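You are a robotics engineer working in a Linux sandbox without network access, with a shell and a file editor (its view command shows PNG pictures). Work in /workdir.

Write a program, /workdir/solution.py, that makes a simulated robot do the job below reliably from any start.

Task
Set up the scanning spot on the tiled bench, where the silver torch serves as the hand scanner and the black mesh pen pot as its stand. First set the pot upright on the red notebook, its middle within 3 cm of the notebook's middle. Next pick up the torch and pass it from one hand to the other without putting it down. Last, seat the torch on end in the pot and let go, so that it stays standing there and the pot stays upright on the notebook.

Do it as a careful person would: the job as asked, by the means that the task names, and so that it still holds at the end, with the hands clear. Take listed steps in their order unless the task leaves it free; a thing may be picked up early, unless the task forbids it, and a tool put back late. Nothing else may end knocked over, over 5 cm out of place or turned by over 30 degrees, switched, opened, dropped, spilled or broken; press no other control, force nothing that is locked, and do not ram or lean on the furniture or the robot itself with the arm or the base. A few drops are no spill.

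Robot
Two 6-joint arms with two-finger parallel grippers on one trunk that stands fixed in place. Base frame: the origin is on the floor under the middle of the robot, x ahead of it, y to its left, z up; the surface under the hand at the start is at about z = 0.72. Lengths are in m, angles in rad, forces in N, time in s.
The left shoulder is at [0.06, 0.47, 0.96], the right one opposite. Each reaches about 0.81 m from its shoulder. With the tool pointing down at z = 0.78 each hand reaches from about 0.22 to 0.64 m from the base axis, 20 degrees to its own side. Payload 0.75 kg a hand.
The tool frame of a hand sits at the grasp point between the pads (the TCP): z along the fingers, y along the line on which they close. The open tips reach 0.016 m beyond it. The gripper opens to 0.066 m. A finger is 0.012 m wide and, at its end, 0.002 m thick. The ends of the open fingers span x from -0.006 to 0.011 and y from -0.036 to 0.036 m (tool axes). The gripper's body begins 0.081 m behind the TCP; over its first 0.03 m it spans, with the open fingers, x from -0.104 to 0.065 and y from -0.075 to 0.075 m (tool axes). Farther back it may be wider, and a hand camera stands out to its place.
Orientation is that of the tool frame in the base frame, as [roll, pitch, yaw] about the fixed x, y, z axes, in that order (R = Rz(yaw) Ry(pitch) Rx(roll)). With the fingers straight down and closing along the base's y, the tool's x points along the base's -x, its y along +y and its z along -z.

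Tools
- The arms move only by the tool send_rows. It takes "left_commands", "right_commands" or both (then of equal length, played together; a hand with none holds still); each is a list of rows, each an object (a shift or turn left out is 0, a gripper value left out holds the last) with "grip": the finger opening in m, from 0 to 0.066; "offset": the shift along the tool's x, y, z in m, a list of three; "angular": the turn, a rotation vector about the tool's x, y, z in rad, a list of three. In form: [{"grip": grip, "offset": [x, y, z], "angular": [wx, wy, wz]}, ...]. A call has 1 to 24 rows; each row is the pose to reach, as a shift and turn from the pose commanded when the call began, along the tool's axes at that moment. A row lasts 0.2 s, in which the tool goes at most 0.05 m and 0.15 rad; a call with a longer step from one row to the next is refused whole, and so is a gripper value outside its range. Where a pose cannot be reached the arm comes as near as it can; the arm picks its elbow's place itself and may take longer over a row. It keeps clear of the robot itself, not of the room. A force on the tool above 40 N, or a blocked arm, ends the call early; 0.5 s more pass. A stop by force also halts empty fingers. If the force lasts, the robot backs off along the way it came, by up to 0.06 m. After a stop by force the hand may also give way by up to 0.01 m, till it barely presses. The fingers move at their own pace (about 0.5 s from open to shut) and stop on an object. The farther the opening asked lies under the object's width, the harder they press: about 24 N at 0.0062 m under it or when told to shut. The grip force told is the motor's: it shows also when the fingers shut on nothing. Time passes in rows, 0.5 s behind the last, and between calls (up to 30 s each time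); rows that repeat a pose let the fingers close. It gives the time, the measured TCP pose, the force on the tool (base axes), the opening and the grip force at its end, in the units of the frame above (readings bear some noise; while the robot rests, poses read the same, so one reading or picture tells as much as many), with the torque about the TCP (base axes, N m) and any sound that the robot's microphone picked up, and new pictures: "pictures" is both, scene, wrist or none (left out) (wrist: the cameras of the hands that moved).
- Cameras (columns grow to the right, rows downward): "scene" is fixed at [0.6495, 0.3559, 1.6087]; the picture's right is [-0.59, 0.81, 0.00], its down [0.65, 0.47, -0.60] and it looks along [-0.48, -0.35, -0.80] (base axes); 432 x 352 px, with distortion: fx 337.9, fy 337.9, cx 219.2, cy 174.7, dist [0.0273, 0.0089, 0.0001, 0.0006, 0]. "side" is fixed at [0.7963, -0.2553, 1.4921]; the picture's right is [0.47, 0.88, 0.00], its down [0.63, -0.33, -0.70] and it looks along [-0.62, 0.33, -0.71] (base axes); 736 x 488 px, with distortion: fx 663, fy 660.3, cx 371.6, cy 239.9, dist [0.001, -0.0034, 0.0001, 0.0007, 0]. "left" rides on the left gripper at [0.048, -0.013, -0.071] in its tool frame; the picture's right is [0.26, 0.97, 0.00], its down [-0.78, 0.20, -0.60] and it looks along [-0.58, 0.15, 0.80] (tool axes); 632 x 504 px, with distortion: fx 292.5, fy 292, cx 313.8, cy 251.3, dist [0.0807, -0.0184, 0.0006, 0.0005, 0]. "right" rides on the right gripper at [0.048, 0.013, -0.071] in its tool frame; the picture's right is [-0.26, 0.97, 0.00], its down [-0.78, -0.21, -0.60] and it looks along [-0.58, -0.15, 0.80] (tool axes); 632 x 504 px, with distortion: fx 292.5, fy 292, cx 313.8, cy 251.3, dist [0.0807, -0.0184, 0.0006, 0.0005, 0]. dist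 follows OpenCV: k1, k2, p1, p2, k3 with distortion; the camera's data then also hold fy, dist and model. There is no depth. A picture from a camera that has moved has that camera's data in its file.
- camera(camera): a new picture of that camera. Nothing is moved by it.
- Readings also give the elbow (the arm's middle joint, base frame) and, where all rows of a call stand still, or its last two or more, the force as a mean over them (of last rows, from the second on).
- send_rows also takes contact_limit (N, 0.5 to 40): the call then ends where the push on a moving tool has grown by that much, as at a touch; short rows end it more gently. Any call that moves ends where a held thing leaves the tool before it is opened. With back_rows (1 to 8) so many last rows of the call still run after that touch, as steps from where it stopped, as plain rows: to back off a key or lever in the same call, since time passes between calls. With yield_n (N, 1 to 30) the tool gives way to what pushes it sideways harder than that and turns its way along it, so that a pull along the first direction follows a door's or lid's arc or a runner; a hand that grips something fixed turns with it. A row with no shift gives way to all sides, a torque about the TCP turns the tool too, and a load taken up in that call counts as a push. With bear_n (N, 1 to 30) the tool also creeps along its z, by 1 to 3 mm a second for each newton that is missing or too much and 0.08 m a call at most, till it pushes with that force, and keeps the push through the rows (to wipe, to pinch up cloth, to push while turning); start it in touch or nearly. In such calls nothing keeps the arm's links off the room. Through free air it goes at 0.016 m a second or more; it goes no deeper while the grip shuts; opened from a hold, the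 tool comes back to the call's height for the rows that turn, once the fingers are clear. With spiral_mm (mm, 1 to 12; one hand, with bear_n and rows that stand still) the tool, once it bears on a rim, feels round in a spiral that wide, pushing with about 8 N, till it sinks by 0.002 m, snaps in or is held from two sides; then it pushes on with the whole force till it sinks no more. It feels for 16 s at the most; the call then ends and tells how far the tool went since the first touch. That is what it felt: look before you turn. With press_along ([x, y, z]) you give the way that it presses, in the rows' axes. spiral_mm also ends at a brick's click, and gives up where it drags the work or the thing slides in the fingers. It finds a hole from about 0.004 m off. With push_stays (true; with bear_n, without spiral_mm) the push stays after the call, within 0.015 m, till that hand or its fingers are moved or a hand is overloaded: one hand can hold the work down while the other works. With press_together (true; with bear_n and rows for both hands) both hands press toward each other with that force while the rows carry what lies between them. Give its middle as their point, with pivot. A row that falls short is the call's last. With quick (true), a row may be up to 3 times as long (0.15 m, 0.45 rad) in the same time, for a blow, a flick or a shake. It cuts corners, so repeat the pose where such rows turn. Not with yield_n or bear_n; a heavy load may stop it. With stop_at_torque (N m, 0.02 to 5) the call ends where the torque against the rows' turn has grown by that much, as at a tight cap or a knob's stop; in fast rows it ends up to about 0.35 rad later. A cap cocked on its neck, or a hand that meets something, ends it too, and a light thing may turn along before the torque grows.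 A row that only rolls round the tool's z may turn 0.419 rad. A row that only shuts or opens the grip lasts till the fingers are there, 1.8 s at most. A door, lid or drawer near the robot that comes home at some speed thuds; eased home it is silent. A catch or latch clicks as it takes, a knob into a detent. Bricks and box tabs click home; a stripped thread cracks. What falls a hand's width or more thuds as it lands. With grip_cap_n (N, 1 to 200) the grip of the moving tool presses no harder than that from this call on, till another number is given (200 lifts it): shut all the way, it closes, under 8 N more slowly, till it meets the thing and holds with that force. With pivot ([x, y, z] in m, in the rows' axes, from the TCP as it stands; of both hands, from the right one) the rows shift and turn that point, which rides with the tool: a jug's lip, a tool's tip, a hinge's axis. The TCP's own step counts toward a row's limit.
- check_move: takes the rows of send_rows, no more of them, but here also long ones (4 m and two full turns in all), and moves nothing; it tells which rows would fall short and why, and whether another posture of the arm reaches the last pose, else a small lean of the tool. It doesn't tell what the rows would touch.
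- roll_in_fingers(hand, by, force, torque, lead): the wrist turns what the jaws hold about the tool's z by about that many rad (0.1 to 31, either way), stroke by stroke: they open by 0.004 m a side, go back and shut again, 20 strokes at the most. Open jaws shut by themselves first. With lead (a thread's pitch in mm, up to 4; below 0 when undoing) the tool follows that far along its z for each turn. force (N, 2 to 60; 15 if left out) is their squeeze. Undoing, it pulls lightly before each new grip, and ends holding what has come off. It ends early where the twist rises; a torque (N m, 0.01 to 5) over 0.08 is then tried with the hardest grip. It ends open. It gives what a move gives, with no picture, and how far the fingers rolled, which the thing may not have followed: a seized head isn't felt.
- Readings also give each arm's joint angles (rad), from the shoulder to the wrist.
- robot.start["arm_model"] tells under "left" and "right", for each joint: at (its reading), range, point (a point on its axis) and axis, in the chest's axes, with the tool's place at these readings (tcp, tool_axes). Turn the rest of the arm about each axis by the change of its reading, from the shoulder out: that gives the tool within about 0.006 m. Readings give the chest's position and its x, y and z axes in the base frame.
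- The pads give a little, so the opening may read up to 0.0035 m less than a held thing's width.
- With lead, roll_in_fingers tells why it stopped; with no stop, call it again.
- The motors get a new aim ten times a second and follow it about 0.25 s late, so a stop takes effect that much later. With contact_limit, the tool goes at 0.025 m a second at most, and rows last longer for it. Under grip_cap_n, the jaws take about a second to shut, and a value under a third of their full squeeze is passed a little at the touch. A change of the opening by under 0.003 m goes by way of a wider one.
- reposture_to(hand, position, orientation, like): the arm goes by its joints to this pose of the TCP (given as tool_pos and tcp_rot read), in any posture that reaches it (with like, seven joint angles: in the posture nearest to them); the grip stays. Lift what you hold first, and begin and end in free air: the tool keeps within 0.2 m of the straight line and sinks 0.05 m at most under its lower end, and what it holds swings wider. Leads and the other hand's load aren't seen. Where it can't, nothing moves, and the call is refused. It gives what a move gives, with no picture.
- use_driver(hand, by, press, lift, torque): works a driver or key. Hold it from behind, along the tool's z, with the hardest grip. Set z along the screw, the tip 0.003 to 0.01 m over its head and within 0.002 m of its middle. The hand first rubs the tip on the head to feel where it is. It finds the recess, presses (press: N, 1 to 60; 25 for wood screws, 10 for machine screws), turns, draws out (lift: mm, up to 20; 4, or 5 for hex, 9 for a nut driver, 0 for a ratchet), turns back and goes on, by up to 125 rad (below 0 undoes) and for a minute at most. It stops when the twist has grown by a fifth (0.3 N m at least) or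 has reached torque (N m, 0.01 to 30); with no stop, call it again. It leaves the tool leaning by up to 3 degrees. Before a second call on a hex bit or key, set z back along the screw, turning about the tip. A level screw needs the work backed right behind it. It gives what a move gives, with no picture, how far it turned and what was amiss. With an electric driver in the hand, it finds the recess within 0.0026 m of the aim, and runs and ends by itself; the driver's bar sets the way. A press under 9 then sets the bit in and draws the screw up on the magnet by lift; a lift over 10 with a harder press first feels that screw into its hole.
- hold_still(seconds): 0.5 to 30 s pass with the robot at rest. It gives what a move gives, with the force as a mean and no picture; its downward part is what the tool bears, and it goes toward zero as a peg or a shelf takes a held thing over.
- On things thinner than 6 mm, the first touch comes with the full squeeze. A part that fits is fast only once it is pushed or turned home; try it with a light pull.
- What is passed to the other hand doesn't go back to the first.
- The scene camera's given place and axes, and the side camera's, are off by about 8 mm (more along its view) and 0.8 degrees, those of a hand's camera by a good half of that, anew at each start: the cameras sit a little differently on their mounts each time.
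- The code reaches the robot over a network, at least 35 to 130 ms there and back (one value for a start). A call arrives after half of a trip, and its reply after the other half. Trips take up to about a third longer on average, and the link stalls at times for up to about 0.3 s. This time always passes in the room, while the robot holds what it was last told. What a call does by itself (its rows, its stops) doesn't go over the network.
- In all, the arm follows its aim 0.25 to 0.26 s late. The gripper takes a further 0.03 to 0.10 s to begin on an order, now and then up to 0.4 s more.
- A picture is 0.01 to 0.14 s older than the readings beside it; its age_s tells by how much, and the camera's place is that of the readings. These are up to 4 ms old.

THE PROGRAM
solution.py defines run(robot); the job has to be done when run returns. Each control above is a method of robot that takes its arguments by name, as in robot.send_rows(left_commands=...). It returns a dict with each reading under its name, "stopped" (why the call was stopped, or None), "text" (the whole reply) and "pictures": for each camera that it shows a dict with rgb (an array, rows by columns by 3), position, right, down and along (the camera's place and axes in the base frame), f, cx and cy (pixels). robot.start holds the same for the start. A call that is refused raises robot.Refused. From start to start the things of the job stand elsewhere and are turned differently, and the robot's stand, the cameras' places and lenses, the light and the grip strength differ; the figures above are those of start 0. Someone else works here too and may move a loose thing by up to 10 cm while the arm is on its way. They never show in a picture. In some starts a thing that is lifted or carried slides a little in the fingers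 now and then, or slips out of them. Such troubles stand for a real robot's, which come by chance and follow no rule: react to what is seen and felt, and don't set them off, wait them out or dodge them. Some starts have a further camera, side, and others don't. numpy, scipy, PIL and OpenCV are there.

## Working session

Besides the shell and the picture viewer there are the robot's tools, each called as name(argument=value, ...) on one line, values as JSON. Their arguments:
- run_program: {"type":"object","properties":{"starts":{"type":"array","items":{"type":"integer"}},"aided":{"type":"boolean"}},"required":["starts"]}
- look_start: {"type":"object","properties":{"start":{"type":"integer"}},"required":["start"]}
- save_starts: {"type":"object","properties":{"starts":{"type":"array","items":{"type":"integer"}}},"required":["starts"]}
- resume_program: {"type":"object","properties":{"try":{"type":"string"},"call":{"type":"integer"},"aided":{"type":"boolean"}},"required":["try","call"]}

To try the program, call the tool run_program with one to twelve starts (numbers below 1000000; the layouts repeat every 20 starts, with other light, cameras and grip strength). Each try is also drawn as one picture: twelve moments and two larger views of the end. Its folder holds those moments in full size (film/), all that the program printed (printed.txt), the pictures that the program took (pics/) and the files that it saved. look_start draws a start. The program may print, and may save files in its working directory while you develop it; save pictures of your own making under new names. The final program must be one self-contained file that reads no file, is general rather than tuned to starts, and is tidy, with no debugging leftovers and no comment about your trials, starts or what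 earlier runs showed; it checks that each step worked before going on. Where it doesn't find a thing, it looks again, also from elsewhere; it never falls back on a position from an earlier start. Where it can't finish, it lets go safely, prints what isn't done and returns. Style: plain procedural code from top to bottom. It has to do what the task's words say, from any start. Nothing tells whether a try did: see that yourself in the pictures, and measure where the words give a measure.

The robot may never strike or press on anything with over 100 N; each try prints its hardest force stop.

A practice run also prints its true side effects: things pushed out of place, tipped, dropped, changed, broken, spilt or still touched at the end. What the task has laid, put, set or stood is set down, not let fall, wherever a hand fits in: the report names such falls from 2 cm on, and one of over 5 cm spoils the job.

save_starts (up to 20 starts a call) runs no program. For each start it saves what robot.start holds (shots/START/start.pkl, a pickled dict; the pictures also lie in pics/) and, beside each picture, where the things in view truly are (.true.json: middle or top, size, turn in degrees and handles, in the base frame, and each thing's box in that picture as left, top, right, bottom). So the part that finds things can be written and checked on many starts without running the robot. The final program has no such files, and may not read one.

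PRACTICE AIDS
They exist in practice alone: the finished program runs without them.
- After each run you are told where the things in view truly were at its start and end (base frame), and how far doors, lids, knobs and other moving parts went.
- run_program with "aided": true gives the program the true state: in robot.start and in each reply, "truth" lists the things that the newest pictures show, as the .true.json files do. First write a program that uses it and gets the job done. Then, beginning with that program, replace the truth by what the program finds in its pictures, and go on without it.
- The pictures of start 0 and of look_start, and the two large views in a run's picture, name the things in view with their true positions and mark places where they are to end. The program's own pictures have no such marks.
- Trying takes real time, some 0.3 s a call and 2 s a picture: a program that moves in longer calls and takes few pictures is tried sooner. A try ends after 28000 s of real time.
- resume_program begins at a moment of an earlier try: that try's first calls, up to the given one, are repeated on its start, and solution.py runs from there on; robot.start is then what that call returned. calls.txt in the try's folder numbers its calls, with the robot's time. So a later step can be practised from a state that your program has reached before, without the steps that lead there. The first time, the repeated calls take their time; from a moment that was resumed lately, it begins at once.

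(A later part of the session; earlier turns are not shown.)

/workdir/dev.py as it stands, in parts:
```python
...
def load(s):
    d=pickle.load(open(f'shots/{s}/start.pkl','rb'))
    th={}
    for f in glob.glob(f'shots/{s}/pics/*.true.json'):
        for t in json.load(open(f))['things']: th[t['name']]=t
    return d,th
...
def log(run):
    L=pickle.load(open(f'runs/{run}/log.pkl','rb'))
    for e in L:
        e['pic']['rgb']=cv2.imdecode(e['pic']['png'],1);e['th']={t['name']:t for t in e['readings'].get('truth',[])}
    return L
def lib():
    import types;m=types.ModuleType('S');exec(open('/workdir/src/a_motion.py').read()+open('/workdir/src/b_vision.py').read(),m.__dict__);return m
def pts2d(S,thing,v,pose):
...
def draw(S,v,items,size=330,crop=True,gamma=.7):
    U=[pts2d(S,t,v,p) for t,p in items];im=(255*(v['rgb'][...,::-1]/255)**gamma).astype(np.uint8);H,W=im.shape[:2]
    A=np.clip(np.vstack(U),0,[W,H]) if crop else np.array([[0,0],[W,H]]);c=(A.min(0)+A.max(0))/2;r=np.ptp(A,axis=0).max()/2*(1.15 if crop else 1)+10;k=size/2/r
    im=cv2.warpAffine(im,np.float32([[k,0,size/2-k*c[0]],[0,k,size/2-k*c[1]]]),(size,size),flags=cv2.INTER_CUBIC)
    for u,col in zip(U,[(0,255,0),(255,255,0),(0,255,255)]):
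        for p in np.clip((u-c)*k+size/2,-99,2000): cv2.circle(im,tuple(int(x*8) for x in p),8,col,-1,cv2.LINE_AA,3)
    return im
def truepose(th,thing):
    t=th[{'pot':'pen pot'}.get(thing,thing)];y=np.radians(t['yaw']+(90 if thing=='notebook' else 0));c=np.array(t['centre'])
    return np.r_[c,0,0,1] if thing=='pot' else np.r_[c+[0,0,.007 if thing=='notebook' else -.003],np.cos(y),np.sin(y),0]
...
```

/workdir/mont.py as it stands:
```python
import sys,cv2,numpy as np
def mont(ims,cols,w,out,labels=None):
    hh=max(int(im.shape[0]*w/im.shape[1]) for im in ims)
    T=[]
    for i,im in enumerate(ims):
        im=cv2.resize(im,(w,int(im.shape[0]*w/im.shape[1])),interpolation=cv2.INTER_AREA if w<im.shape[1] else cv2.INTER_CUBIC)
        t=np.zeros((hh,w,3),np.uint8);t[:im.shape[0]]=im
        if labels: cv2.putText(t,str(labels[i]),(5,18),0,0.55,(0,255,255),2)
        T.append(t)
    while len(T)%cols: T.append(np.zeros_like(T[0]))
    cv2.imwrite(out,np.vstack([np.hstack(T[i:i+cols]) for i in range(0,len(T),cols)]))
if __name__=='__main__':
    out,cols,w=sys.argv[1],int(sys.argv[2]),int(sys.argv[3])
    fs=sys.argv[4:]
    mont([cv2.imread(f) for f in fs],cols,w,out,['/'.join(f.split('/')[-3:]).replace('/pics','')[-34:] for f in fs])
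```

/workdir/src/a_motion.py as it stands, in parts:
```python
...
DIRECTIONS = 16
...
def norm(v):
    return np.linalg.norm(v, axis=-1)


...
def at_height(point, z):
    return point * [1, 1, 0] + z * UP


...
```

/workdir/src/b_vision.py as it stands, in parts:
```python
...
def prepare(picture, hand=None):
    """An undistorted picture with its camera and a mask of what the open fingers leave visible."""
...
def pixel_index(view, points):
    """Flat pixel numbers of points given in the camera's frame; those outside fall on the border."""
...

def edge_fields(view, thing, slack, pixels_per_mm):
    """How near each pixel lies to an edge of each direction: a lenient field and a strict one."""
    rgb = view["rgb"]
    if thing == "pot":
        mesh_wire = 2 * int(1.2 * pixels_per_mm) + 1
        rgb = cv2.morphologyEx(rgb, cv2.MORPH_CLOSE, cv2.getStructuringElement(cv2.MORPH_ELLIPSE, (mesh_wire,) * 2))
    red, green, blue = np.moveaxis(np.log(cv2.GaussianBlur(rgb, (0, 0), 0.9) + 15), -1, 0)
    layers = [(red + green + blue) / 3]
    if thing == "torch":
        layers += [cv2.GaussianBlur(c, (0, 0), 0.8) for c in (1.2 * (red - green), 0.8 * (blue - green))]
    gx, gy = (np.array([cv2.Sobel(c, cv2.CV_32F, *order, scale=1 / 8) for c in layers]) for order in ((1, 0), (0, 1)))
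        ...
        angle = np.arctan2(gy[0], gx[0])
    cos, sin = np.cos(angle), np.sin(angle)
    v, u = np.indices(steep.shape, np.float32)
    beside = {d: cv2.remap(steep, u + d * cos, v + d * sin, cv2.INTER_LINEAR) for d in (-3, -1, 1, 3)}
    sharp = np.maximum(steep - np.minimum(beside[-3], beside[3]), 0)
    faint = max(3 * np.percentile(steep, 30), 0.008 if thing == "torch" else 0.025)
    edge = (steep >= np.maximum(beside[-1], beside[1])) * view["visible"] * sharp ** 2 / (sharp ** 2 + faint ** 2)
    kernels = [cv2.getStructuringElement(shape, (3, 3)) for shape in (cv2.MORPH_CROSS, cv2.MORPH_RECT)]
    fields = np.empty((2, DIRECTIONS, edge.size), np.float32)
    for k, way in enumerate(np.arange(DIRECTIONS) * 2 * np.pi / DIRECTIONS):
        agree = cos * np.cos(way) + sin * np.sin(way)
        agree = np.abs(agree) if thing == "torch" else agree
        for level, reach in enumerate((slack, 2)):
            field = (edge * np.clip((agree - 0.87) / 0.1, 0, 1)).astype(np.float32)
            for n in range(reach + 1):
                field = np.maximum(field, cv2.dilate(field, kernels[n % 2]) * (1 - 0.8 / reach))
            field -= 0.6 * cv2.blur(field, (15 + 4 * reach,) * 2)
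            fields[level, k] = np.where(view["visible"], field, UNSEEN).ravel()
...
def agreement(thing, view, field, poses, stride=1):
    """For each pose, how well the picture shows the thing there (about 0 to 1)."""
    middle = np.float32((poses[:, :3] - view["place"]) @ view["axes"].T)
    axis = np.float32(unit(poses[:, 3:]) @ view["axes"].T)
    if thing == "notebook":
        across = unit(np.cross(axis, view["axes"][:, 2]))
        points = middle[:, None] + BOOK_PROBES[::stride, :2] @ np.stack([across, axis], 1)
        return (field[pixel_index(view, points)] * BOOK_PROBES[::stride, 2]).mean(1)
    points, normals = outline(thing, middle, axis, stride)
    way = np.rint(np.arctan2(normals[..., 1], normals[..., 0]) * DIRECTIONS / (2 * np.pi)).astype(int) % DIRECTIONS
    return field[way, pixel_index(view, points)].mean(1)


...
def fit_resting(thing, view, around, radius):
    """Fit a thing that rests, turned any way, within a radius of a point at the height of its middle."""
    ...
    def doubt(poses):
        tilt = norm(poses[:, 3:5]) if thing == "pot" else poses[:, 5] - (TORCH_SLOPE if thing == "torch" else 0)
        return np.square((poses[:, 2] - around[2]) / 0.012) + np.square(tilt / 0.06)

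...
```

```bash
cd /workdir && cat t1.py; echo ------; cat t3.py; python mont.py v/scenes.png 5 380 $(for i in $(seq 0 19); do echo shots/$i/pics/000_scene.png; done); cat shots/0/pics/000_scene.true.json | head -120; python -c "
from dev import *
for s in range(20):
    d,th=load(s);print(s,list(d['pictures']),np.round(d['pictures']['scene']['position'],2),d['pictures']['scene']['rgb'].shape,d['pictures']['scene']['f'],d['pictures']['left']['rgb'].shape,d['pictures']['left']['f'],d['left_tool_pos'],d['right_tool_pos'])
"
```

```text
from dev import *
import time,sys
S=lib();runs=['003_start6','005_start1','005_start2','005_start9','005_start13','006_start3','006_start4','006_start12','006_start15']
ims=[];lab=[]
for run in runs:
    L={e['tag']:e for e in log(run)};out=run
    for tag,thing,z,rad in(('pot_far','pot',.769,.2),('pot_near','pot',.769,.06),('torch_far','torch',.739,.2),('torch_near','torch',.739,.06),('pot_hover','notebook',.733,.2)):
        e=L[tag];v=S.prepare(e['pic'],e['cam']);tp=truepose(e['th'],thing);t=time.time()
        p,s=S.fit_resting(thing,v,S.at_height(tp[:3],z),rad)
        out+=f" | {s:.2f} {((p-tp)[:3]*1000).round().astype(int)} {time.time()-t:.1f}s"
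        ims.append(draw(S,v,[(thing,p)],220));lab.append(f'{s:.2f}')
    print(out)
o=[r*5+c for c in range(5) for r in range(len(runs))]
mont([ims[i] for i in o],9,220,'v/a.png',[lab[i] for i in o])
------
from dev import *
S=lib();runs=['003_start6','005_start1','005_start2','005_start9','005_start13','006_start3','006_start4','006_start12','006_start15'];UP=S.UP
ims=[];lab=[]
for run in runs:
    L={e['tag']:e for e in log(run)};out=run
    for tag in('take_far','take_near','take_in'):
        e=L.get(tag,L['take_near']);v=S.prepare(e['pic'],e['cam']);S.readings.update(e['readings']);pl,rl=S.tool('left');pr,rr=S.tool('right')
        e0=L['torch_in'];S.readings.update(e0['readings']);head=S.tool('left')[1].T@(truepose(e0['th'],'torch')[3:]+[0,0,.05])
        p,s=S.fit_near('torch',[v],np.r_[pl,rl@head],.018,.1)
        out+=f" | {s:.2f} {((p[:3]-.058*p[3:]-pl+.058*rl@head)@rr*1000).round().astype(int)} {np.degrees((p[3:]-rl@head)@rr)[1:].round().astype(int)}"
        ims.append(draw(S,v,[('torch',p)],220));lab.append(f'{s:.2f}')
    V=[];P=[]
    for tag in('seatA','seatB'):
        e=L[tag];v=S.prepare(e['pic'],e['cam']);tp=truepose(e['th'],'pot')
        p,s=S.fit_resting('pot',v,tp[:3],.06);R=S.turn_onto(p[3:],UP)
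        out+=f" | {s:.2f} {((p-tp)[:3]*1000).round().astype(int)} {np.degrees(p[3:5]).round(1)}"
        v['place']=tp[:3]+R@(v['place']-p[:3]);v['axes']=v['axes']@R.T;V.append(v)
    S.readings.update(e['readings']);g=np.r_[S.tool('right')[0]-.058*UP,-UP];tc=e['th']['torch']['centre'];out+='\n      '
    for vs in(V[:1],V[1:],V):
        p,s=S.fit_near('torch',vs,g,.015,.1);out+=f" | {s:.2f} {((p[:3]-tc)*1000).round().astype(int)} head {((p[:3]+.08*p[3:]-tp[:3])*1000).round().astype(int)} {np.degrees(p[3:5]).round(1)}"
    for v in V: ims.append(draw(S,v,[('torch',p),('pot',tp)],220));lab.append(f'{s:.2f}')
    print(out)
o=[r*5+c for c in range(5) for r in range(len(runs))]
mont([ims[i] for i in o],9,220,'v/a.png',[lab[i] for i in o])
{"time_s": 0.0, "things": [{"name": "pen pot", "centre": [0.287, -0.212, 0.769], "size": [0.08, 0.08, 0.098], "yaw": -15.0, "tilt": 0, "foot_top_z": [0.72, 0.818], "box": [121, 154, 154, 193]}, {"name": "notebook", "centre": [0.362, 0.087, 0.726], "size": [0.155, 0.21, 0.013], "yaw": 0.0, "tilt": 0, "foot_top_z": [0.72, 0.733], "box": [154, 213, 246, 297]}, {"name": "torch", "centre": [0.405, 0.297, 0.742], "size": [0.167, 0.044, 0.044], "yaw": 45.0, "tilt": 0, "foot_top_z": [0.72, 0.764], "handles": [[0.389, 0.28, 0.738]], "box": [244, 276, 275, 349]}, {"name": "low wooden cupboard", "centre": [1.047, -0.862, 0.95], "size": [0.496, 0.978, 0.46], "yaw": -90.0, "tilt": 0, "foot_top_z": [0.72, 1.18]}]}0 ['scene', 'right', 'left', 'side'] [0.65 0.36 1.61] (352, 432, 3) 337.9 (504, 632, 3) 292.5 [0.2757, 0.0901, 1.0543] [0.3129, -0.1665, 1.1057]
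1 ['scene', 'right', 'left', 'side'] [ 0.66 -0.47  1.42] (352, 432, 3) 372.8 (504, 632, 3) 292.5 [0.3157, 0.1614, 1.0756] [0.3237, -0.1437, 1.0039]
2 ['scene', 'right', 'left', 'side'] [0.87 0.69 1.65] (352, 432, 3) 471.5 (504, 632, 3) 292.5 [0.3312, 0.126, 1.0467] [0.3353, -0.1127, 1.0382]
3 ['scene', 'right', 'left', 'side'] [ 0.57 -0.48  1.55] (352, 432, 3) 393.5 (504, 632, 3) 292.5 [0.3333, 0.1207, 1.0495] [0.373, -0.1896, 1.0037]
4 ['scene', 'right', 'left', 'side'] [0.94 0.1  1.4 ] (352, 432, 3) 427.0 (504, 632, 3) 292.5 [0.3294, 0.3649, 1.0448] [0.2881, 0.0291, 1.0023]
5 ['scene', 'right', 'left', 'side'] [1.04 0.58 1.78] (352, 432, 3) 437.0 (504, 632, 3) 292.5 [0.3407, 0.096, 1.0034] [0.321, -0.1485, 1.0435]
6 ['scene', 'right', 'left', 'side'] [ 0.9  -0.51  1.35] (352, 432, 3) 382.4 (504, 632, 3) 292.5 [0.2935, 0.1989, 1.123] [0.3402, -0.0995, 1.0246]
7 ['scene', 'right', 'left', 'side'] [ 0.72 -0.22  1.57] (352, 432, 3) 436.2 (504, 632, 3) 292.5 [0.3157, 0.1617, 1.1047] [0.3383, -0.1027, 1.0036]
8 ['scene', 'right', 'left', 'side'] [ 0.72 -0.92  1.55] (352, 432, 3) 428.8 (504, 632, 3) 292.5 [0.3427, 0.0882, 1.003] [0.3081, -0.7369, 1.0613]
9 ['scene', 'right', 'left', 'side'] [ 0.67 -0.29  1.46] (352, 432, 3) 444.7 (504, 632, 3) 292.5 [0.3368, 0.4578, 1.1189] [0.2883, 0.0301, 1.0007]
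10 ['scene', 'right', 'left', 'side'] [0.93 0.31 1.39] (352, 432, 3) 455.4 (504, 632, 3) 292.5 [0.3166, 0.1591, 1.079] [0.33, -0.1277, 1.0457]
11 ['scene', 'right', 'left', 'side'] [ 0.96 -0.33  1.39] (352, 432, 3) 462.9 (504, 632, 3) 292.5 [0.342, 0.0917, 1.0025] [0.3648, -0.2836, 1.0563]
12 ['scene', 'right', 'left', 'side'] [ 1.05 -0.6   1.54] (352, 432, 3) 471.5 (504, 632, 3) 292.5 [0.3674, 0.2002, 1.0257] [0.3337, -0.1183, 1.0036]
13 ['scene', 'right', 'left', 'side'] [0.87 0.16 1.5 ] (352, 432, 3) 364.5 (504, 632, 3) 292.5 [0.2824, 0.0669, 1.0762] [0.3132, -0.1657, 1.0656]
14 ['scene', 'right', 'left', 'side'] [ 1.17 -0.56  1.62] (352, 432, 3) 471.5 (504, 632, 3) 292.5 [0.3272, 0.1356, 1.0344] [0.3237, -0.1435, 1.0614]
15 ['scene', 'right', 'left', 'side'] [0.74 0.43 1.58] (352, 432, 3) 301.1 (504, 632, 3) 292.5 [0.3514, 0.0447, 1.0018] [0.2909, -0.2023, 1.1114]
16 ['scene', 'right', 'left', 'side'] [0.74 0.61 1.42] (352, 432, 3) 326.0 (504, 632, 3) 292.5 [0.273, 0.0985, 1.0573] [0.2725, -0.0977, 1.0578]
17 ['scene', 'right', 'left', 'side'] [ 0.89 -0.21  1.41] (352, 432, 3) 433.4 (504, 632, 3) 292.5 [0.3758, 0.1845, 1.0041] [0.348, -0.0649, 1.023]
18 ['scene', 'right', 'left', 'side'] [ 0.94 -0.24  1.5 ] (352, 432, 3) 400.6 (504, 632, 3) 292.5 [0.3512, 0.0453, 1.0017] [0.4329, -0.376, 1.0583]
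19 ['scene', 'right', 'left', 'side'] [0.74 0.22 1.59] (352, 432, 3) 353.0 (504, 632, 3) 292.5 [0.3481, 0.0638, 1.0024] [0.4516, -0.3178, 1.0288]
```

View /workdir/v/scenes.png

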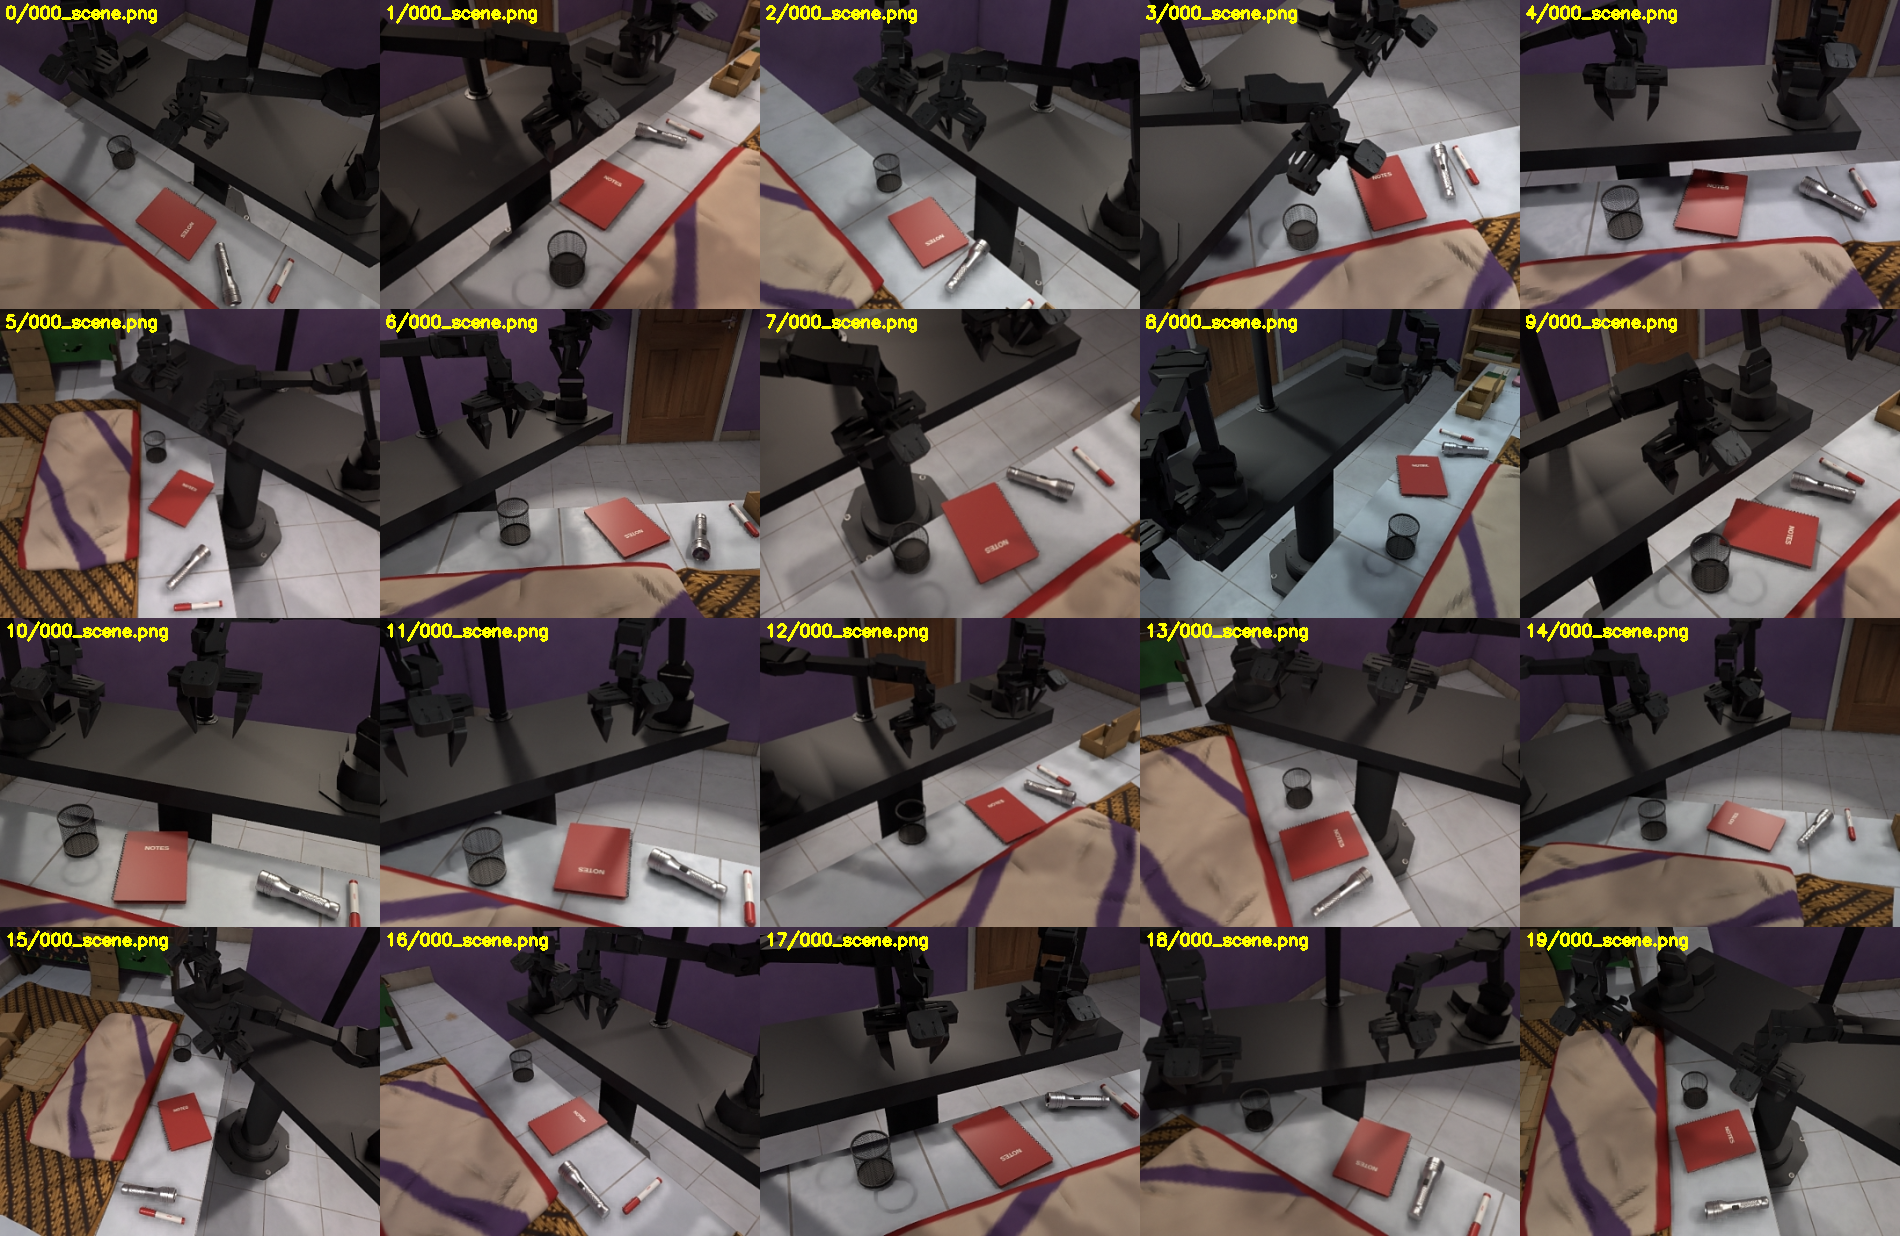

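```bash
cd /workdir && cat > t4.py <<'E'
from dev import *
import time,sys
S=lib();cam=sys.argv[1]
for s in range(20):
    d,th=load(s);v=S.prepare(d['pictures'][cam],cam if cam in S.SIDE else None);out=f'{s:2d}'
    for thing,z in(('notebook',.733),('pot',.769),('torch',.739)):
        t=time.time();p,sc=S.fit_resting(thing,v,np.array([.45,.1,z]),.55);tp=truepose(th,thing)
        out+=f" | {sc:.2f} {str(((p-tp)[:3]*1000).round().astype(int)):16s} {p[3:]@tp[3:]:5.2f} {time.time()-t:.1f}s"
    print(out,flush=True)
E
(python t4.py scene > /tmp/scene.txt &  python t4.py side > /tmp/side.txt; wait); cat /tmp/scene.txt; echo; cat /tmp/side.txt
```

```text
 0 | 0.80 [12  3 15]       -1.00 0.4s | 0.56 [ 6  2 10]        1.00 0.9s | 0.52 [-262 -592    5] -0.68 1.6s
 1 | 0.79 [  6 -15  11]     1.00 0.2s | 0.69 [-3 -5  7]        1.00 0.8s | 0.55 [ -5 -16  -8]     1.00 1.4s
 2 | 0.82 [25 23  6]       -1.00 0.2s | 0.65 [19 22 -1]        1.00 0.9s | 0.43 [-269    5   -1]  0.15 1.6s
 3 | 0.72 [ 12 -22   2]     1.00 0.2s | 0.72 [ 11 -14   1]     1.00 0.9s | 0.53 [-405 -301   -1]  0.82 1.8s
 4 | 0.80 [-3 -9  8]       -1.00 0.2s | 0.68 [-12  -7   7]     1.00 1.0s | 0.60 [-17  -7  -4]     1.00 1.2s
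 5 | 0.74 [ 2 22 11]       -1.00 0.2s | 0.65 [-6 12 -3]        1.00 1.1s | 0.57 [-374 -574    1] -0.64 1.9s
 6 | 0.75 [ 17 -13  12]     1.00 0.2s | 0.70 [11 -2 10]        1.00 1.1s | 0.49 [ 6  9 -1]        1.00 1.7s
 7 | 0.88 [ 16 -22  12]     1.00 0.2s | 0.52 [ 10 -12   0]     1.00 0.8s | 0.61 [ 13 -12  -8]     1.00 1.5s
 8 | 0.72 [ 7 -5  4]       -1.00 0.2s | 0.71 [0 4 1]           1.00 1.0s | 0.54 [  6 -12  -3]     0.99 1.7s
 9 | 0.84 [ 28 -26  11]     1.00 0.2s | 0.55 [ 21 -14   7]     1.00 0.8s | 0.53 [22 -9 -6]        1.00 1.2s
10 | 0.81 [17  5  0]        1.00 0.2s | 0.65 [17  4  2]        1.00 1.0s | 0.58 [ 7  0 -4]        1.00 1.6s
11 | 0.87 [22 -1  3]        1.00 0.2s | 0.67 [21  8 -2]        1.00 1.0s | 0.56 [15 10 -1]        1.00 1.7s
12 | 0.58 [-7  9 10]        1.00 0.3s | 0.43 [-20  21  -7]     1.00 1.2s | 0.54 [-16  22  -1]     0.99 1.8s
13 | 0.80 [-2 13 16]        1.00 0.2s | 0.66 [-17   7   5]     1.00 1.0s | 0.49 [-100 -277   -3] -0.22 1.5s
14 | 0.72 [0 1 7]          -1.00 0.2s | 0.63 [-3  7  5]        1.00 1.1s | 0.49 [-277 -616    0] -0.88 2.3s
15 | 0.74 [17 13  9]        1.00 0.3s | 0.58 [15  8 -3]        1.00 1.3s | 0.61 [-380 -559    3] -0.06 2.4s
16 | 0.71 [ 3 24 13]        1.00 0.3s | 0.68 [ 1 17  6]        1.00 1.3s | 0.50 [ 218 -703   -5] -0.84 2.4s
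17 | 0.83 [ 13 -18  14]     1.00 0.2s | 0.60 [ 9 -7  9]        1.00 0.9s | 0.63 [-2 -6  3]        0.99 1.3s
18 | 0.83 [ 11 -12   8]     1.00 0.2s | 0.48 [ 2 -3 -4]        1.00 1.0s | 0.46 [-371   36   -1]  0.51 2.0s
19 | 0.81 [23 11  7]       -1.00 0.3s | 0.65 [18  7 -2]        1.00 0.9s | 0.57 [-272 -535    1]  0.01 1.5s

 0 | 0.93 [ 16 -11  18]     1.00 0.2s | 0.65 [15 -4 19]        1.00 1.4s | 0.54 [ 1  0 -4]        1.00 2.0s
 1 | 0.87 [ 0  1 13]        1.00 0.3s | 0.78 [-7 -8  8]        1.00 1.5s | 0.47 [-163 -392    6] -0.40 2.2s
 2 | 0.88 [-1 -6 -2]       -1.00 0.2s | 0.70 [-5 -2  3]        1.00 1.2s | 0.72 [-1  2 -3]        0.99 2.5s
 3 | 0.93 [20  0 13]        1.00 0.2s | 0.68 [13  1  8]        1.00 1.0s | 0.48 [46 58  2]       -0.97 1.8s
 4 | 0.76 [ 9  8 16]        1.00 0.2s | 0.75 [ 2  5 11]        1.00 1.3s | 0.64 [-2  0  6]        1.00 2.0s
 5 | 0.93 [ 11 -13  16]     1.00 0.2s | 0.70 [ 4 -8  9]        1.00 1.2s | 0.61 [ -1 -11   1]     1.00 1.7s
 6 | 0.79 [19  2 21]       -1.00 0.2s | 0.70 [13 -8  1]        1.00 1.3s | 0.51 [-436 -622    2] -0.42 2.4s
 7 | 0.87 [-3 21 11]       -1.00 0.3s | 0.74 [ 2 15  0]        1.00 1.2s | 0.63 [ 2  2 -8]        0.99 2.6s
 8 | 0.82 [17 -2 12]       -1.00 0.3s | 0.73 [10  4  9]        1.00 1.3s | 0.62 [-3 14 -3]        1.00 1.8s
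 9 | 0.84 [17  4 11]        1.00 0.2s | 0.56 [9 5 8]           1.00 1.0s | 0.62 [6 5 2]           1.00 1.7s
10 | 0.81 [ -5 -14   7]     1.00 0.2s | 0.64 [ -3 -15  10]     1.00 1.1s | 0.62 [-8  0 -7]        1.00 1.5s
11 | 0.78 [3 9 7]           1.00 0.2s | 0.74 [-7  5 -5]        1.00 1.1s | 0.52 [-305 -561   -2] -0.94 1.7s
12 | 0.89 [-8 15 21]        1.00 0.2s | 0.77 [-6  0  9]        1.00 1.1s | 0.60 [  0 -10  -6]     1.00 1.8s
13 | 0.81 [ 6 -9 10]       -1.00 0.2s | 0.73 [ 3 -6  9]        1.00 1.1s | 0.67 [-2  3 -1]        1.00 2.8s
14 | 0.85 [ 5 -4  8]       -1.00 0.3s | 0.74 [ -4 -13   1]     1.00 1.6s | 0.60 [ -9 -13  -9]     1.00 2.8s
15 | 0.85 [  0 -12  12]    -1.00 0.3s | 0.73 [ 6 -7 14]        1.00 1.3s | 0.56 [-208   21    6]  0.03 2.2s
16 | 0.77 [-3 -3 15]       -1.00 0.2s | 0.45 [-9  0 13]        1.00 1.2s | 0.68 [-18  10   3]     1.00 2.0s
17 | 0.86 [13  1 13]        1.00 0.2s | 0.67 [8 1 7]           1.00 0.9s | 0.56 [-2 -7  0]        1.00 1.5s
18 | 0.77 [-7 -6 19]        1.00 0.2s | 0.57 [-7 -4 20]        1.00 1.1s | 0.58 [14 10  4]        1.00 2.2s
19 | 0.88 [ 19 -10   6]    -1.00 0.2s | 0.70 [18 -9  6]        1.00 1.0s | 0.41 [-136 -350    0]  0.04 1.9s
```

```bash
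cd /workdir && cat > t5.py <<'E'
from dev import *
import time,sys
S=lib();thing=sys.argv[1];part=sys.argv[2];z={'notebook':.733,'pot':.769,'torch':.739}[thing]
runs=['003_start6','005_start1','005_start2','005_start9','005_start13','006_start3','006_start4','006_start12','006_start15']
D=[]
if part in('scene','side'):
    for s in range(20):
        d,th=load(s);D.append((f'{s}',S.prepare(d['pictures'][part]),truepose(th,thing),np.array([.45,.1,z]),.55))
else:
    for r in runs:
        for e in log(r):
            if e['tag'] in(thing+'_far',thing+'_near'):
                tp=truepose(e['th'],thing);D.append((r[4:]+e['tag'][-4:],S.prepare(e['pic'],e['cam']),tp,S.at_height(tp[:3],z),.25))
fit0=S.fit;ims=[];lab=[];out=[]
for n,v,tp,c,rad in D:
    S.fit=fit0;p,sc=S.fit_resting(thing,v,S.at_height(tp[:3],z),.05)
    ex=.09 if thing=='torch' else .05
    S.fit=lambda t,vs,seeds,doubt:fit0(t,vs,seeds[S.norm(seeds[:,:3]-p[:3])>ex],lambda P:doubt(P)+100*(S.norm(P[:,:3]-p[:3])<ex))
    pf,sf=S.fit_resting(thing,v,c,rad);out.append((sc,sf))
    ims+=[draw(S,v,[(thing,p)],190),draw(S,v,[(thing,pf)],190)];lab+=[f'{n} {sc:.2f}',f'F {sf:.2f}']
print(part,' '.join(f'{a:.2f}/{b:.2f}' for a,b in out));o=np.array(out);print('true min/mean',o[:,0].min(),o[:,0].mean(),'false max/mean',o[:,1].max(),o[:,1].mean())
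mont(ims,10,190,f'v/{part}.png',lab)
E
(python t5.py torch scene & python t5.py torch wrist; wait)
```

```text
wrist 0.52/0.38 0.43/0.33 0.49/0.35 0.48/0.37 0.53/0.39 0.48/0.35 0.43/0.41 0.42/0.37 0.55/0.43 0.50/0.36 0.41/0.37 0.48/0.37 0.56/0.33 0.56/0.31 0.48/0.39 0.48/0.33 0.49/0.36 0.45/0.33 0.61/0.38 0.50/0.45
true min/mean 0.4067128896713257 0.4922765091061592 false max/mean 0.44650518894195557 0.3674440309405327
scene 0.49/0.52 0.56/0.43 0.49/0.43 0.45/0.53 0.60/0.52 0.49/0.57 0.49/0.45 0.61/0.47 0.55/0.43 0.54/0.46 0.58/0.41 0.61/0.42 0.54/0.47 0.44/0.49 0.37/0.49 0.49/0.61 0.47/0.51 0.63/0.49 0.51/0.46 0.41/0.57
true min/mean 0.3721434772014618 0.5160507395863533 false max/mean 0.6107541918754578 0.4873778775334358
```

View /workdir/v/scene.png

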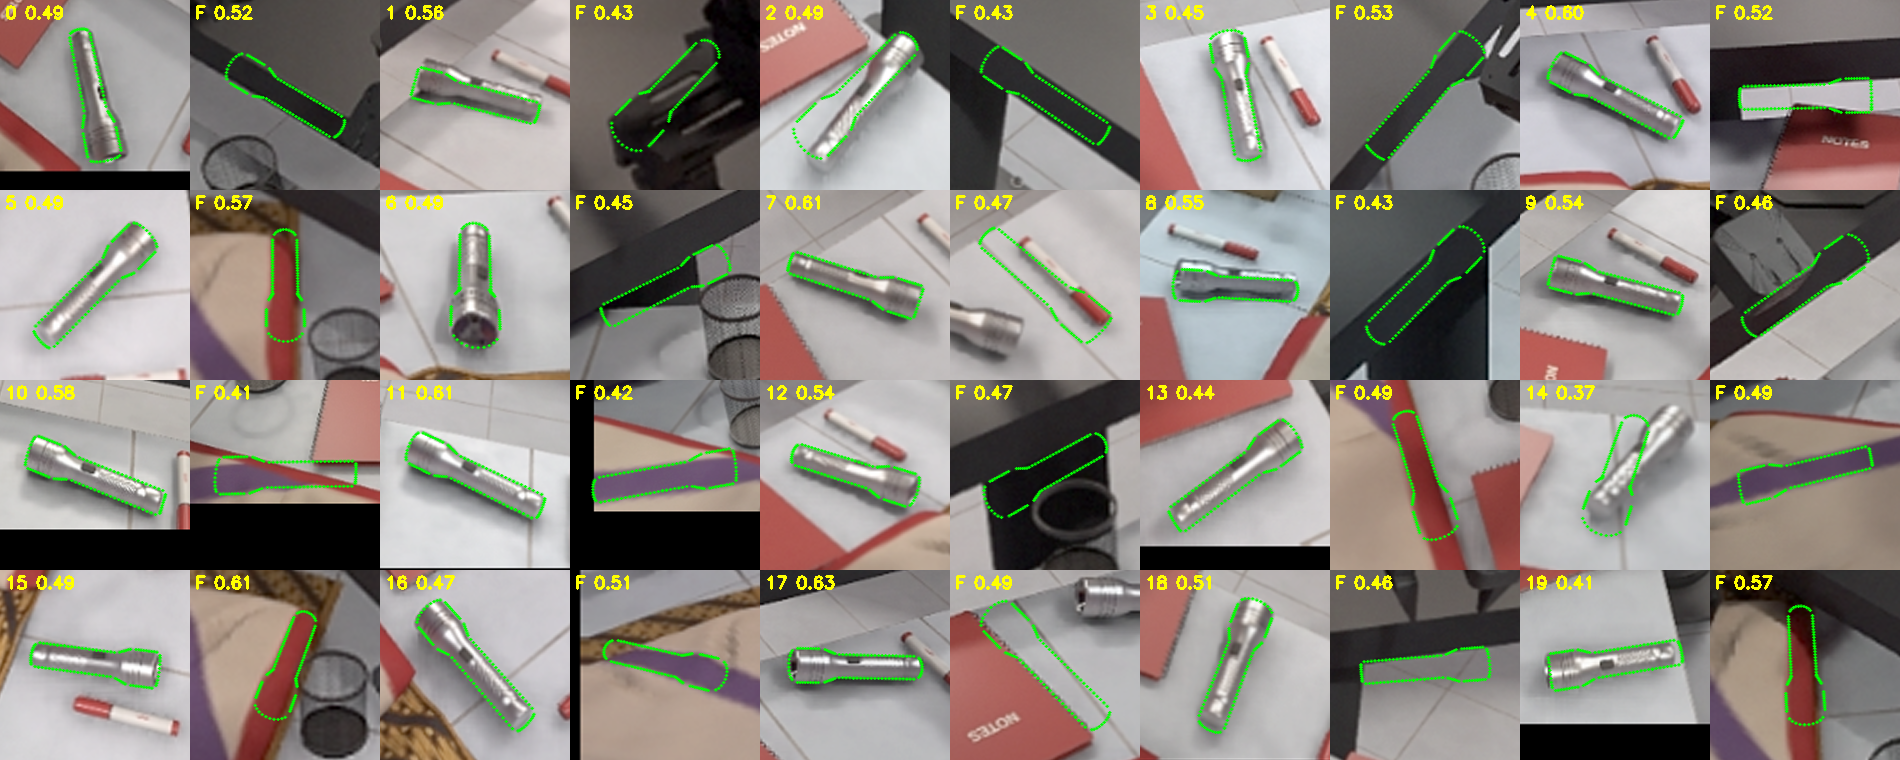

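View /workdir/v/wrist.png

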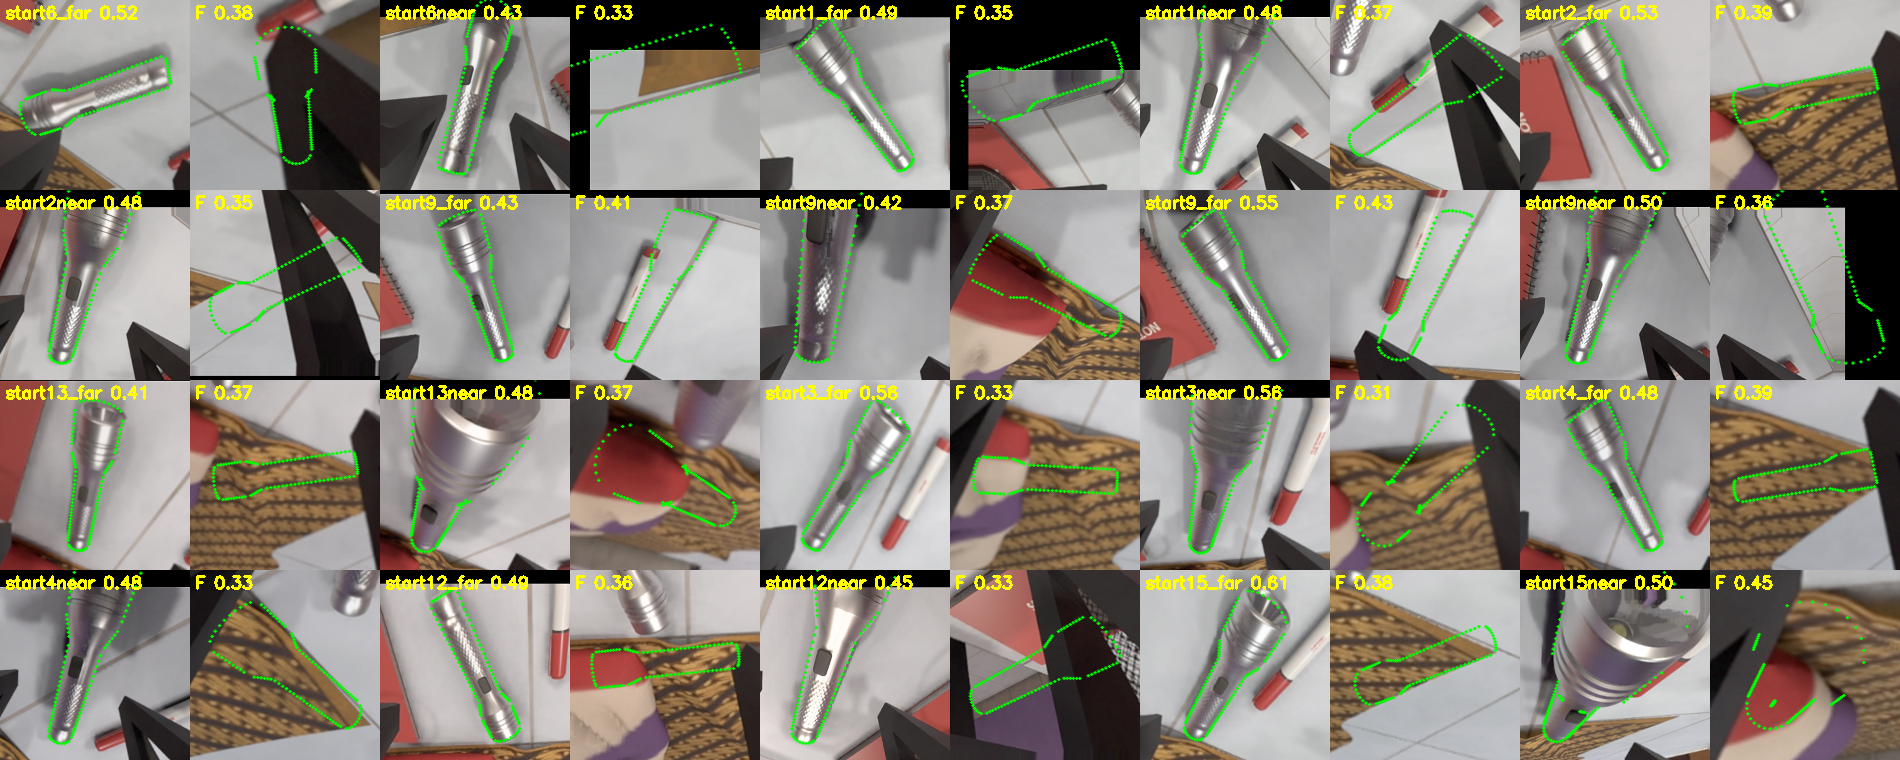

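```bash
cd /workdir && python - <<'E'
s=open('src/b_vision.py').read()
s=s.replace('''    fields = np.empty((2, DIRECTIONS, edge.size), np.float32)
''','''    fields = np.zeros((2, DIRECTIONS + 1, edge.size), np.float32)
    if thing == "torch":
        fields[:, -1] = silver_field(view, pixels_per_mm)
''')
s=s.replace('''def edge_fields(view, thing, slack, pixels_per_mm):
    """How near each pixel lies to an edge of each direction: a lenient field and a strict one."""
''','''def silver_field(view, pixels_per_mm):
    """Nil where the picture looks like bare metal (grey, light, unevenly lit), down to minus one elsewhere."""
    rgb = cv2.GaussianBlur(view["rgb"], (0, 0), 1) + 10
    grey = rgb.min(-1)
    white = np.median(rgb[grey >= np.percentile(grey, 85)], 0)
    rgb, grey = rgb / white, grey / white.min()
    neutral = np.clip((rgb.min(-1) / rgb.max(-1) - 0.68) / 0.14, 0, 1)
    patch = np.ones((2 * int(3 * pixels_per_mm) + 3,) * 2, np.uint8)
    light = np.clip((cv2.dilate(grey, patch) - 0.3) / 0.2, 0, 1) * np.clip((grey - 0.15) / 0.1, 0, 1)
    uneven = np.clip((cv2.dilate(grey, patch) / cv2.erode(grey, patch) - 1.06) / 0.14, 0, 1)
    return np.where(view["visible"], neutral * light * uneven - 1, -0.3).ravel()


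def edge_fields(view, thing, slack, pixels_per_mm):
    """How near each pixel lies to an edge of each direction, lenient and strict; last, its surface's look."""
''')
s=s.replace('''    return field[way, pixel_index(view, points)].mean(1)
''','''    shown = field[way, pixel_index(view, points)].mean(1)
    if thing == "torch":
        shown += 0.4 * field[-1, pixel_index(view, (points - 0.008 * normals)[:, ::2])].mean(1) + 0.05
    return shown
''')
open('src/b_vision.py','w').write(s)
E
(python t5.py torch scene & python t5.py torch wrist; wait); (python t5.py torch side & python t3.py; wait)
```

```text
wrist 0.56/0.22 0.45/0.24 0.52/0.25 0.45/0.22 0.56/0.22 0.44/0.20 0.45/0.25 0.32/0.24 0.56/0.28 0.47/0.21 0.39/0.26 0.39/0.21 0.61/0.24 0.53/0.22 0.52/0.25 0.48/0.21 0.52/0.23 0.45/0.20 0.65/0.23 0.50/0.18
true min/mean 0.315224289894104 0.4897150039672852 false max/mean 0.2840600609779358 0.22755998224020005
scene 0.50/0.23 0.59/0.40 0.50/0.34 0.48/0.43 0.64/0.47 0.54/0.33 0.50/0.42 0.65/0.39 0.46/0.30 0.55/0.29 0.60/0.31 0.58/0.29 0.59/0.41 0.49/0.51 0.41/0.36 0.54/0.35 0.50/0.28 0.64/0.49 0.56/0.33 0.45/0.51
true min/mean 0.41051796078681946 0.5389845967292786 false max/mean 0.5098341107368469 0.37222655937075616
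003_start6 | 0.32 [  5  13 -20] [6 1] | 0.32 [  5  13 -20] [6 2] | 0.28 [  8  12 -20] [6 3] | 0.44 [-6 10  3] [-1.9  1.7] | 0.47 [-9 14 -6] [-1.1 -3. ]
       | 0.38 [ 0 -9  2] head [  2 -13  71] [1.8 6. ] | 0.33 [ 8 -6  0] head [  5 -14  70] [-2.   3.5] | 0.26 [-1 -4  2] head [  3 -14  72] [3.4 1.9]
005_start1 | 0.36 [ 11  -4 -14] [ 1 -3] | 0.40 [  9  -2 -15] [ 0 -3] | 0.36 [  7  -2 -15] [-1  0] | 0.47 [-8 14 12] [0.2 2.3] | 0.46 [ 1 27  4] [-2.  -1.5]
       | 0.55 [  5 -17  -1] head [-10 -11  78] [-2.2  4.1] | 0.38 [ 8 -7  4] head [-10  -6  83] [-4.2 -0.4] | 0.37 [ 6 -6  3] head [-10  -6  82] [-2.8 -1.3]
005_start2 | 0.32 [ -5 -24   7] [5 0] | 0.37 [ -5 -22   7] [ 5 -2] | 0.29 [ -1 -18   5] [4 2] | 0.54 [-1  5  1] [-1.9  1.5] | 0.46 [-10  -9   4] [-2.6  1.1]
       | 0.53 [  5 -18   0] head [ -6 -16  78] [1.7 0.3] | 0.31 [ 9 -5  3] head [-6 -9 81] [-0.4 -3.4] | 0.28 [ 3 -2  4] head [-7 -8 82] [ 2.7 -4.9]
005_start9 | 0.41 [-7  4  7] [-3 -6] | 0.40 [-5  2  4] [-4 -4] | 0.34 [-3  0  3] [-4  1] | 0.52 [-7  8 -6] [-0.1 -0.8] | 0.43 [10 -2  8] [-4.1 -0.9]
       | 0.59 [ 3 -6  1] head [ 3  1 82] [-2.1  4.7] | 0.44 [ 5 -3  4] head [ 2  3 86] [-4.6  4.6] | 0.39 [ 1 -2  1] head [ 2  3 83] [-1.6  4. ]
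005_start13 | 0.24 [-11   5  23] [ 0 -2] | 0.26 [-9  5 28] [ 0 -3] | 0.23 [-10   4  28] [ 1 -5] | 0.43 [ -5  14 -17] [-1.5 -2.1] | 0.42 [ 4  1 -2] [-3.9 -2.6]
       | 0.41 [  2 -12   0] head [23 -2 80] [8.9 4.4] | 0.25 [ 8 -8  6] head [21  5 86] [2.4 6.2] | 0.17 [-1 -2  5] head [21  5 85] [9.7 1.7]
006_start3 | 0.27 [ 14   0 -11] [0 3] | 0.28 [10 -2 -9] [1 0] | 0.26 [ 18   3 -21] [1 0] | 0.45 [12 -5  9] [2.  4.7] | 0.43 [ 0  8 -4] [1.7 3.5]
       | 0.42 [ 2 -5  4] head [ 0 -6 84] [ 2.4 -0.4] | 0.31 [ 4 -3  6] head [-4 -5 86] [-1.4 -1.6] | 0.32 [ 1 -2  4] head [ 0 -6 85] [ 3.5 -3.4]
006_start4 | 0.41 [-24 -24  26] [-2 -2] | 0.39 [-21 -24  25] [-3 -1] | 0.25 [-14 -21  22] [ 0 -3] | 0.43 [-15  22 -15] [-0.1 -2.2] | 0.40 [  0 -24  17] [-4.8  3.8]
       | 0.55 [  8 -16  -1] head [13 -8 81] [-0.1  6.6] | 0.45 [ 6 -4  2] head [13 -4 84] [1.8 1.3] | 0.42 [ 6 -4  2] head [13 -4 84] [1.5 1.4]
006_start12 | 0.39 [-8 -1 20] [ 0 -3] | 0.39 [-7 -2 19] [ 0 -2] | 0.35 [-5 -3 17] [0 1] | 0.51 [-13  17  -2] [-1.7 -0.5] | 0.44 [-13  -4   8] [-3.8 -0.9]
       | 0.55 [  2 -16  -2] head [ 3  0 80] [-2.5 10.8] | 0.38 [ 6 -7  1] head [ 6  0 81] [-2.8  4.6] | 0.31 [-1 -3  3] head [ 3  1 83] [0.4 2.2]
006_start15 | 0.33 [ 12  20 -15] [-7 -1] | 0.31 [ 12  20 -16] [-7 -1] | 0.24 [ 12  19 -16] [-7  2] | 0.45 [ 2  6 11] [2.2 4. ] | 0.45 [-6 17 -7] [1.8 2.1]
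       | 0.42 [ 2 -7  0] head [25  6 82] [ 8. 10.] | 0.28 [ 6 -4  3] head [23 10 84] [ 3.6 10.8] | 0.28 [ 0 -2  3] head [25  8 85] [8.9 8. ]
side 0.60/0.29 0.54/0.29 0.73/0.45 0.56/0.30 0.68/0.40 0.66/0.25 0.41/0.34 0.68/0.33 0.68/0.35 0.67/0.31 0.66/0.31 0.40/0.42 0.65/0.34 0.68/0.29 0.67/0.30 0.61/0.36 0.68/0.43 0.61/0.37 0.63/0.35 0.57/0.30
true min/mean 0.3989693820476532 0.6191830173134804 false max/mean 0.4532950818538666 0.33992274329066274
```

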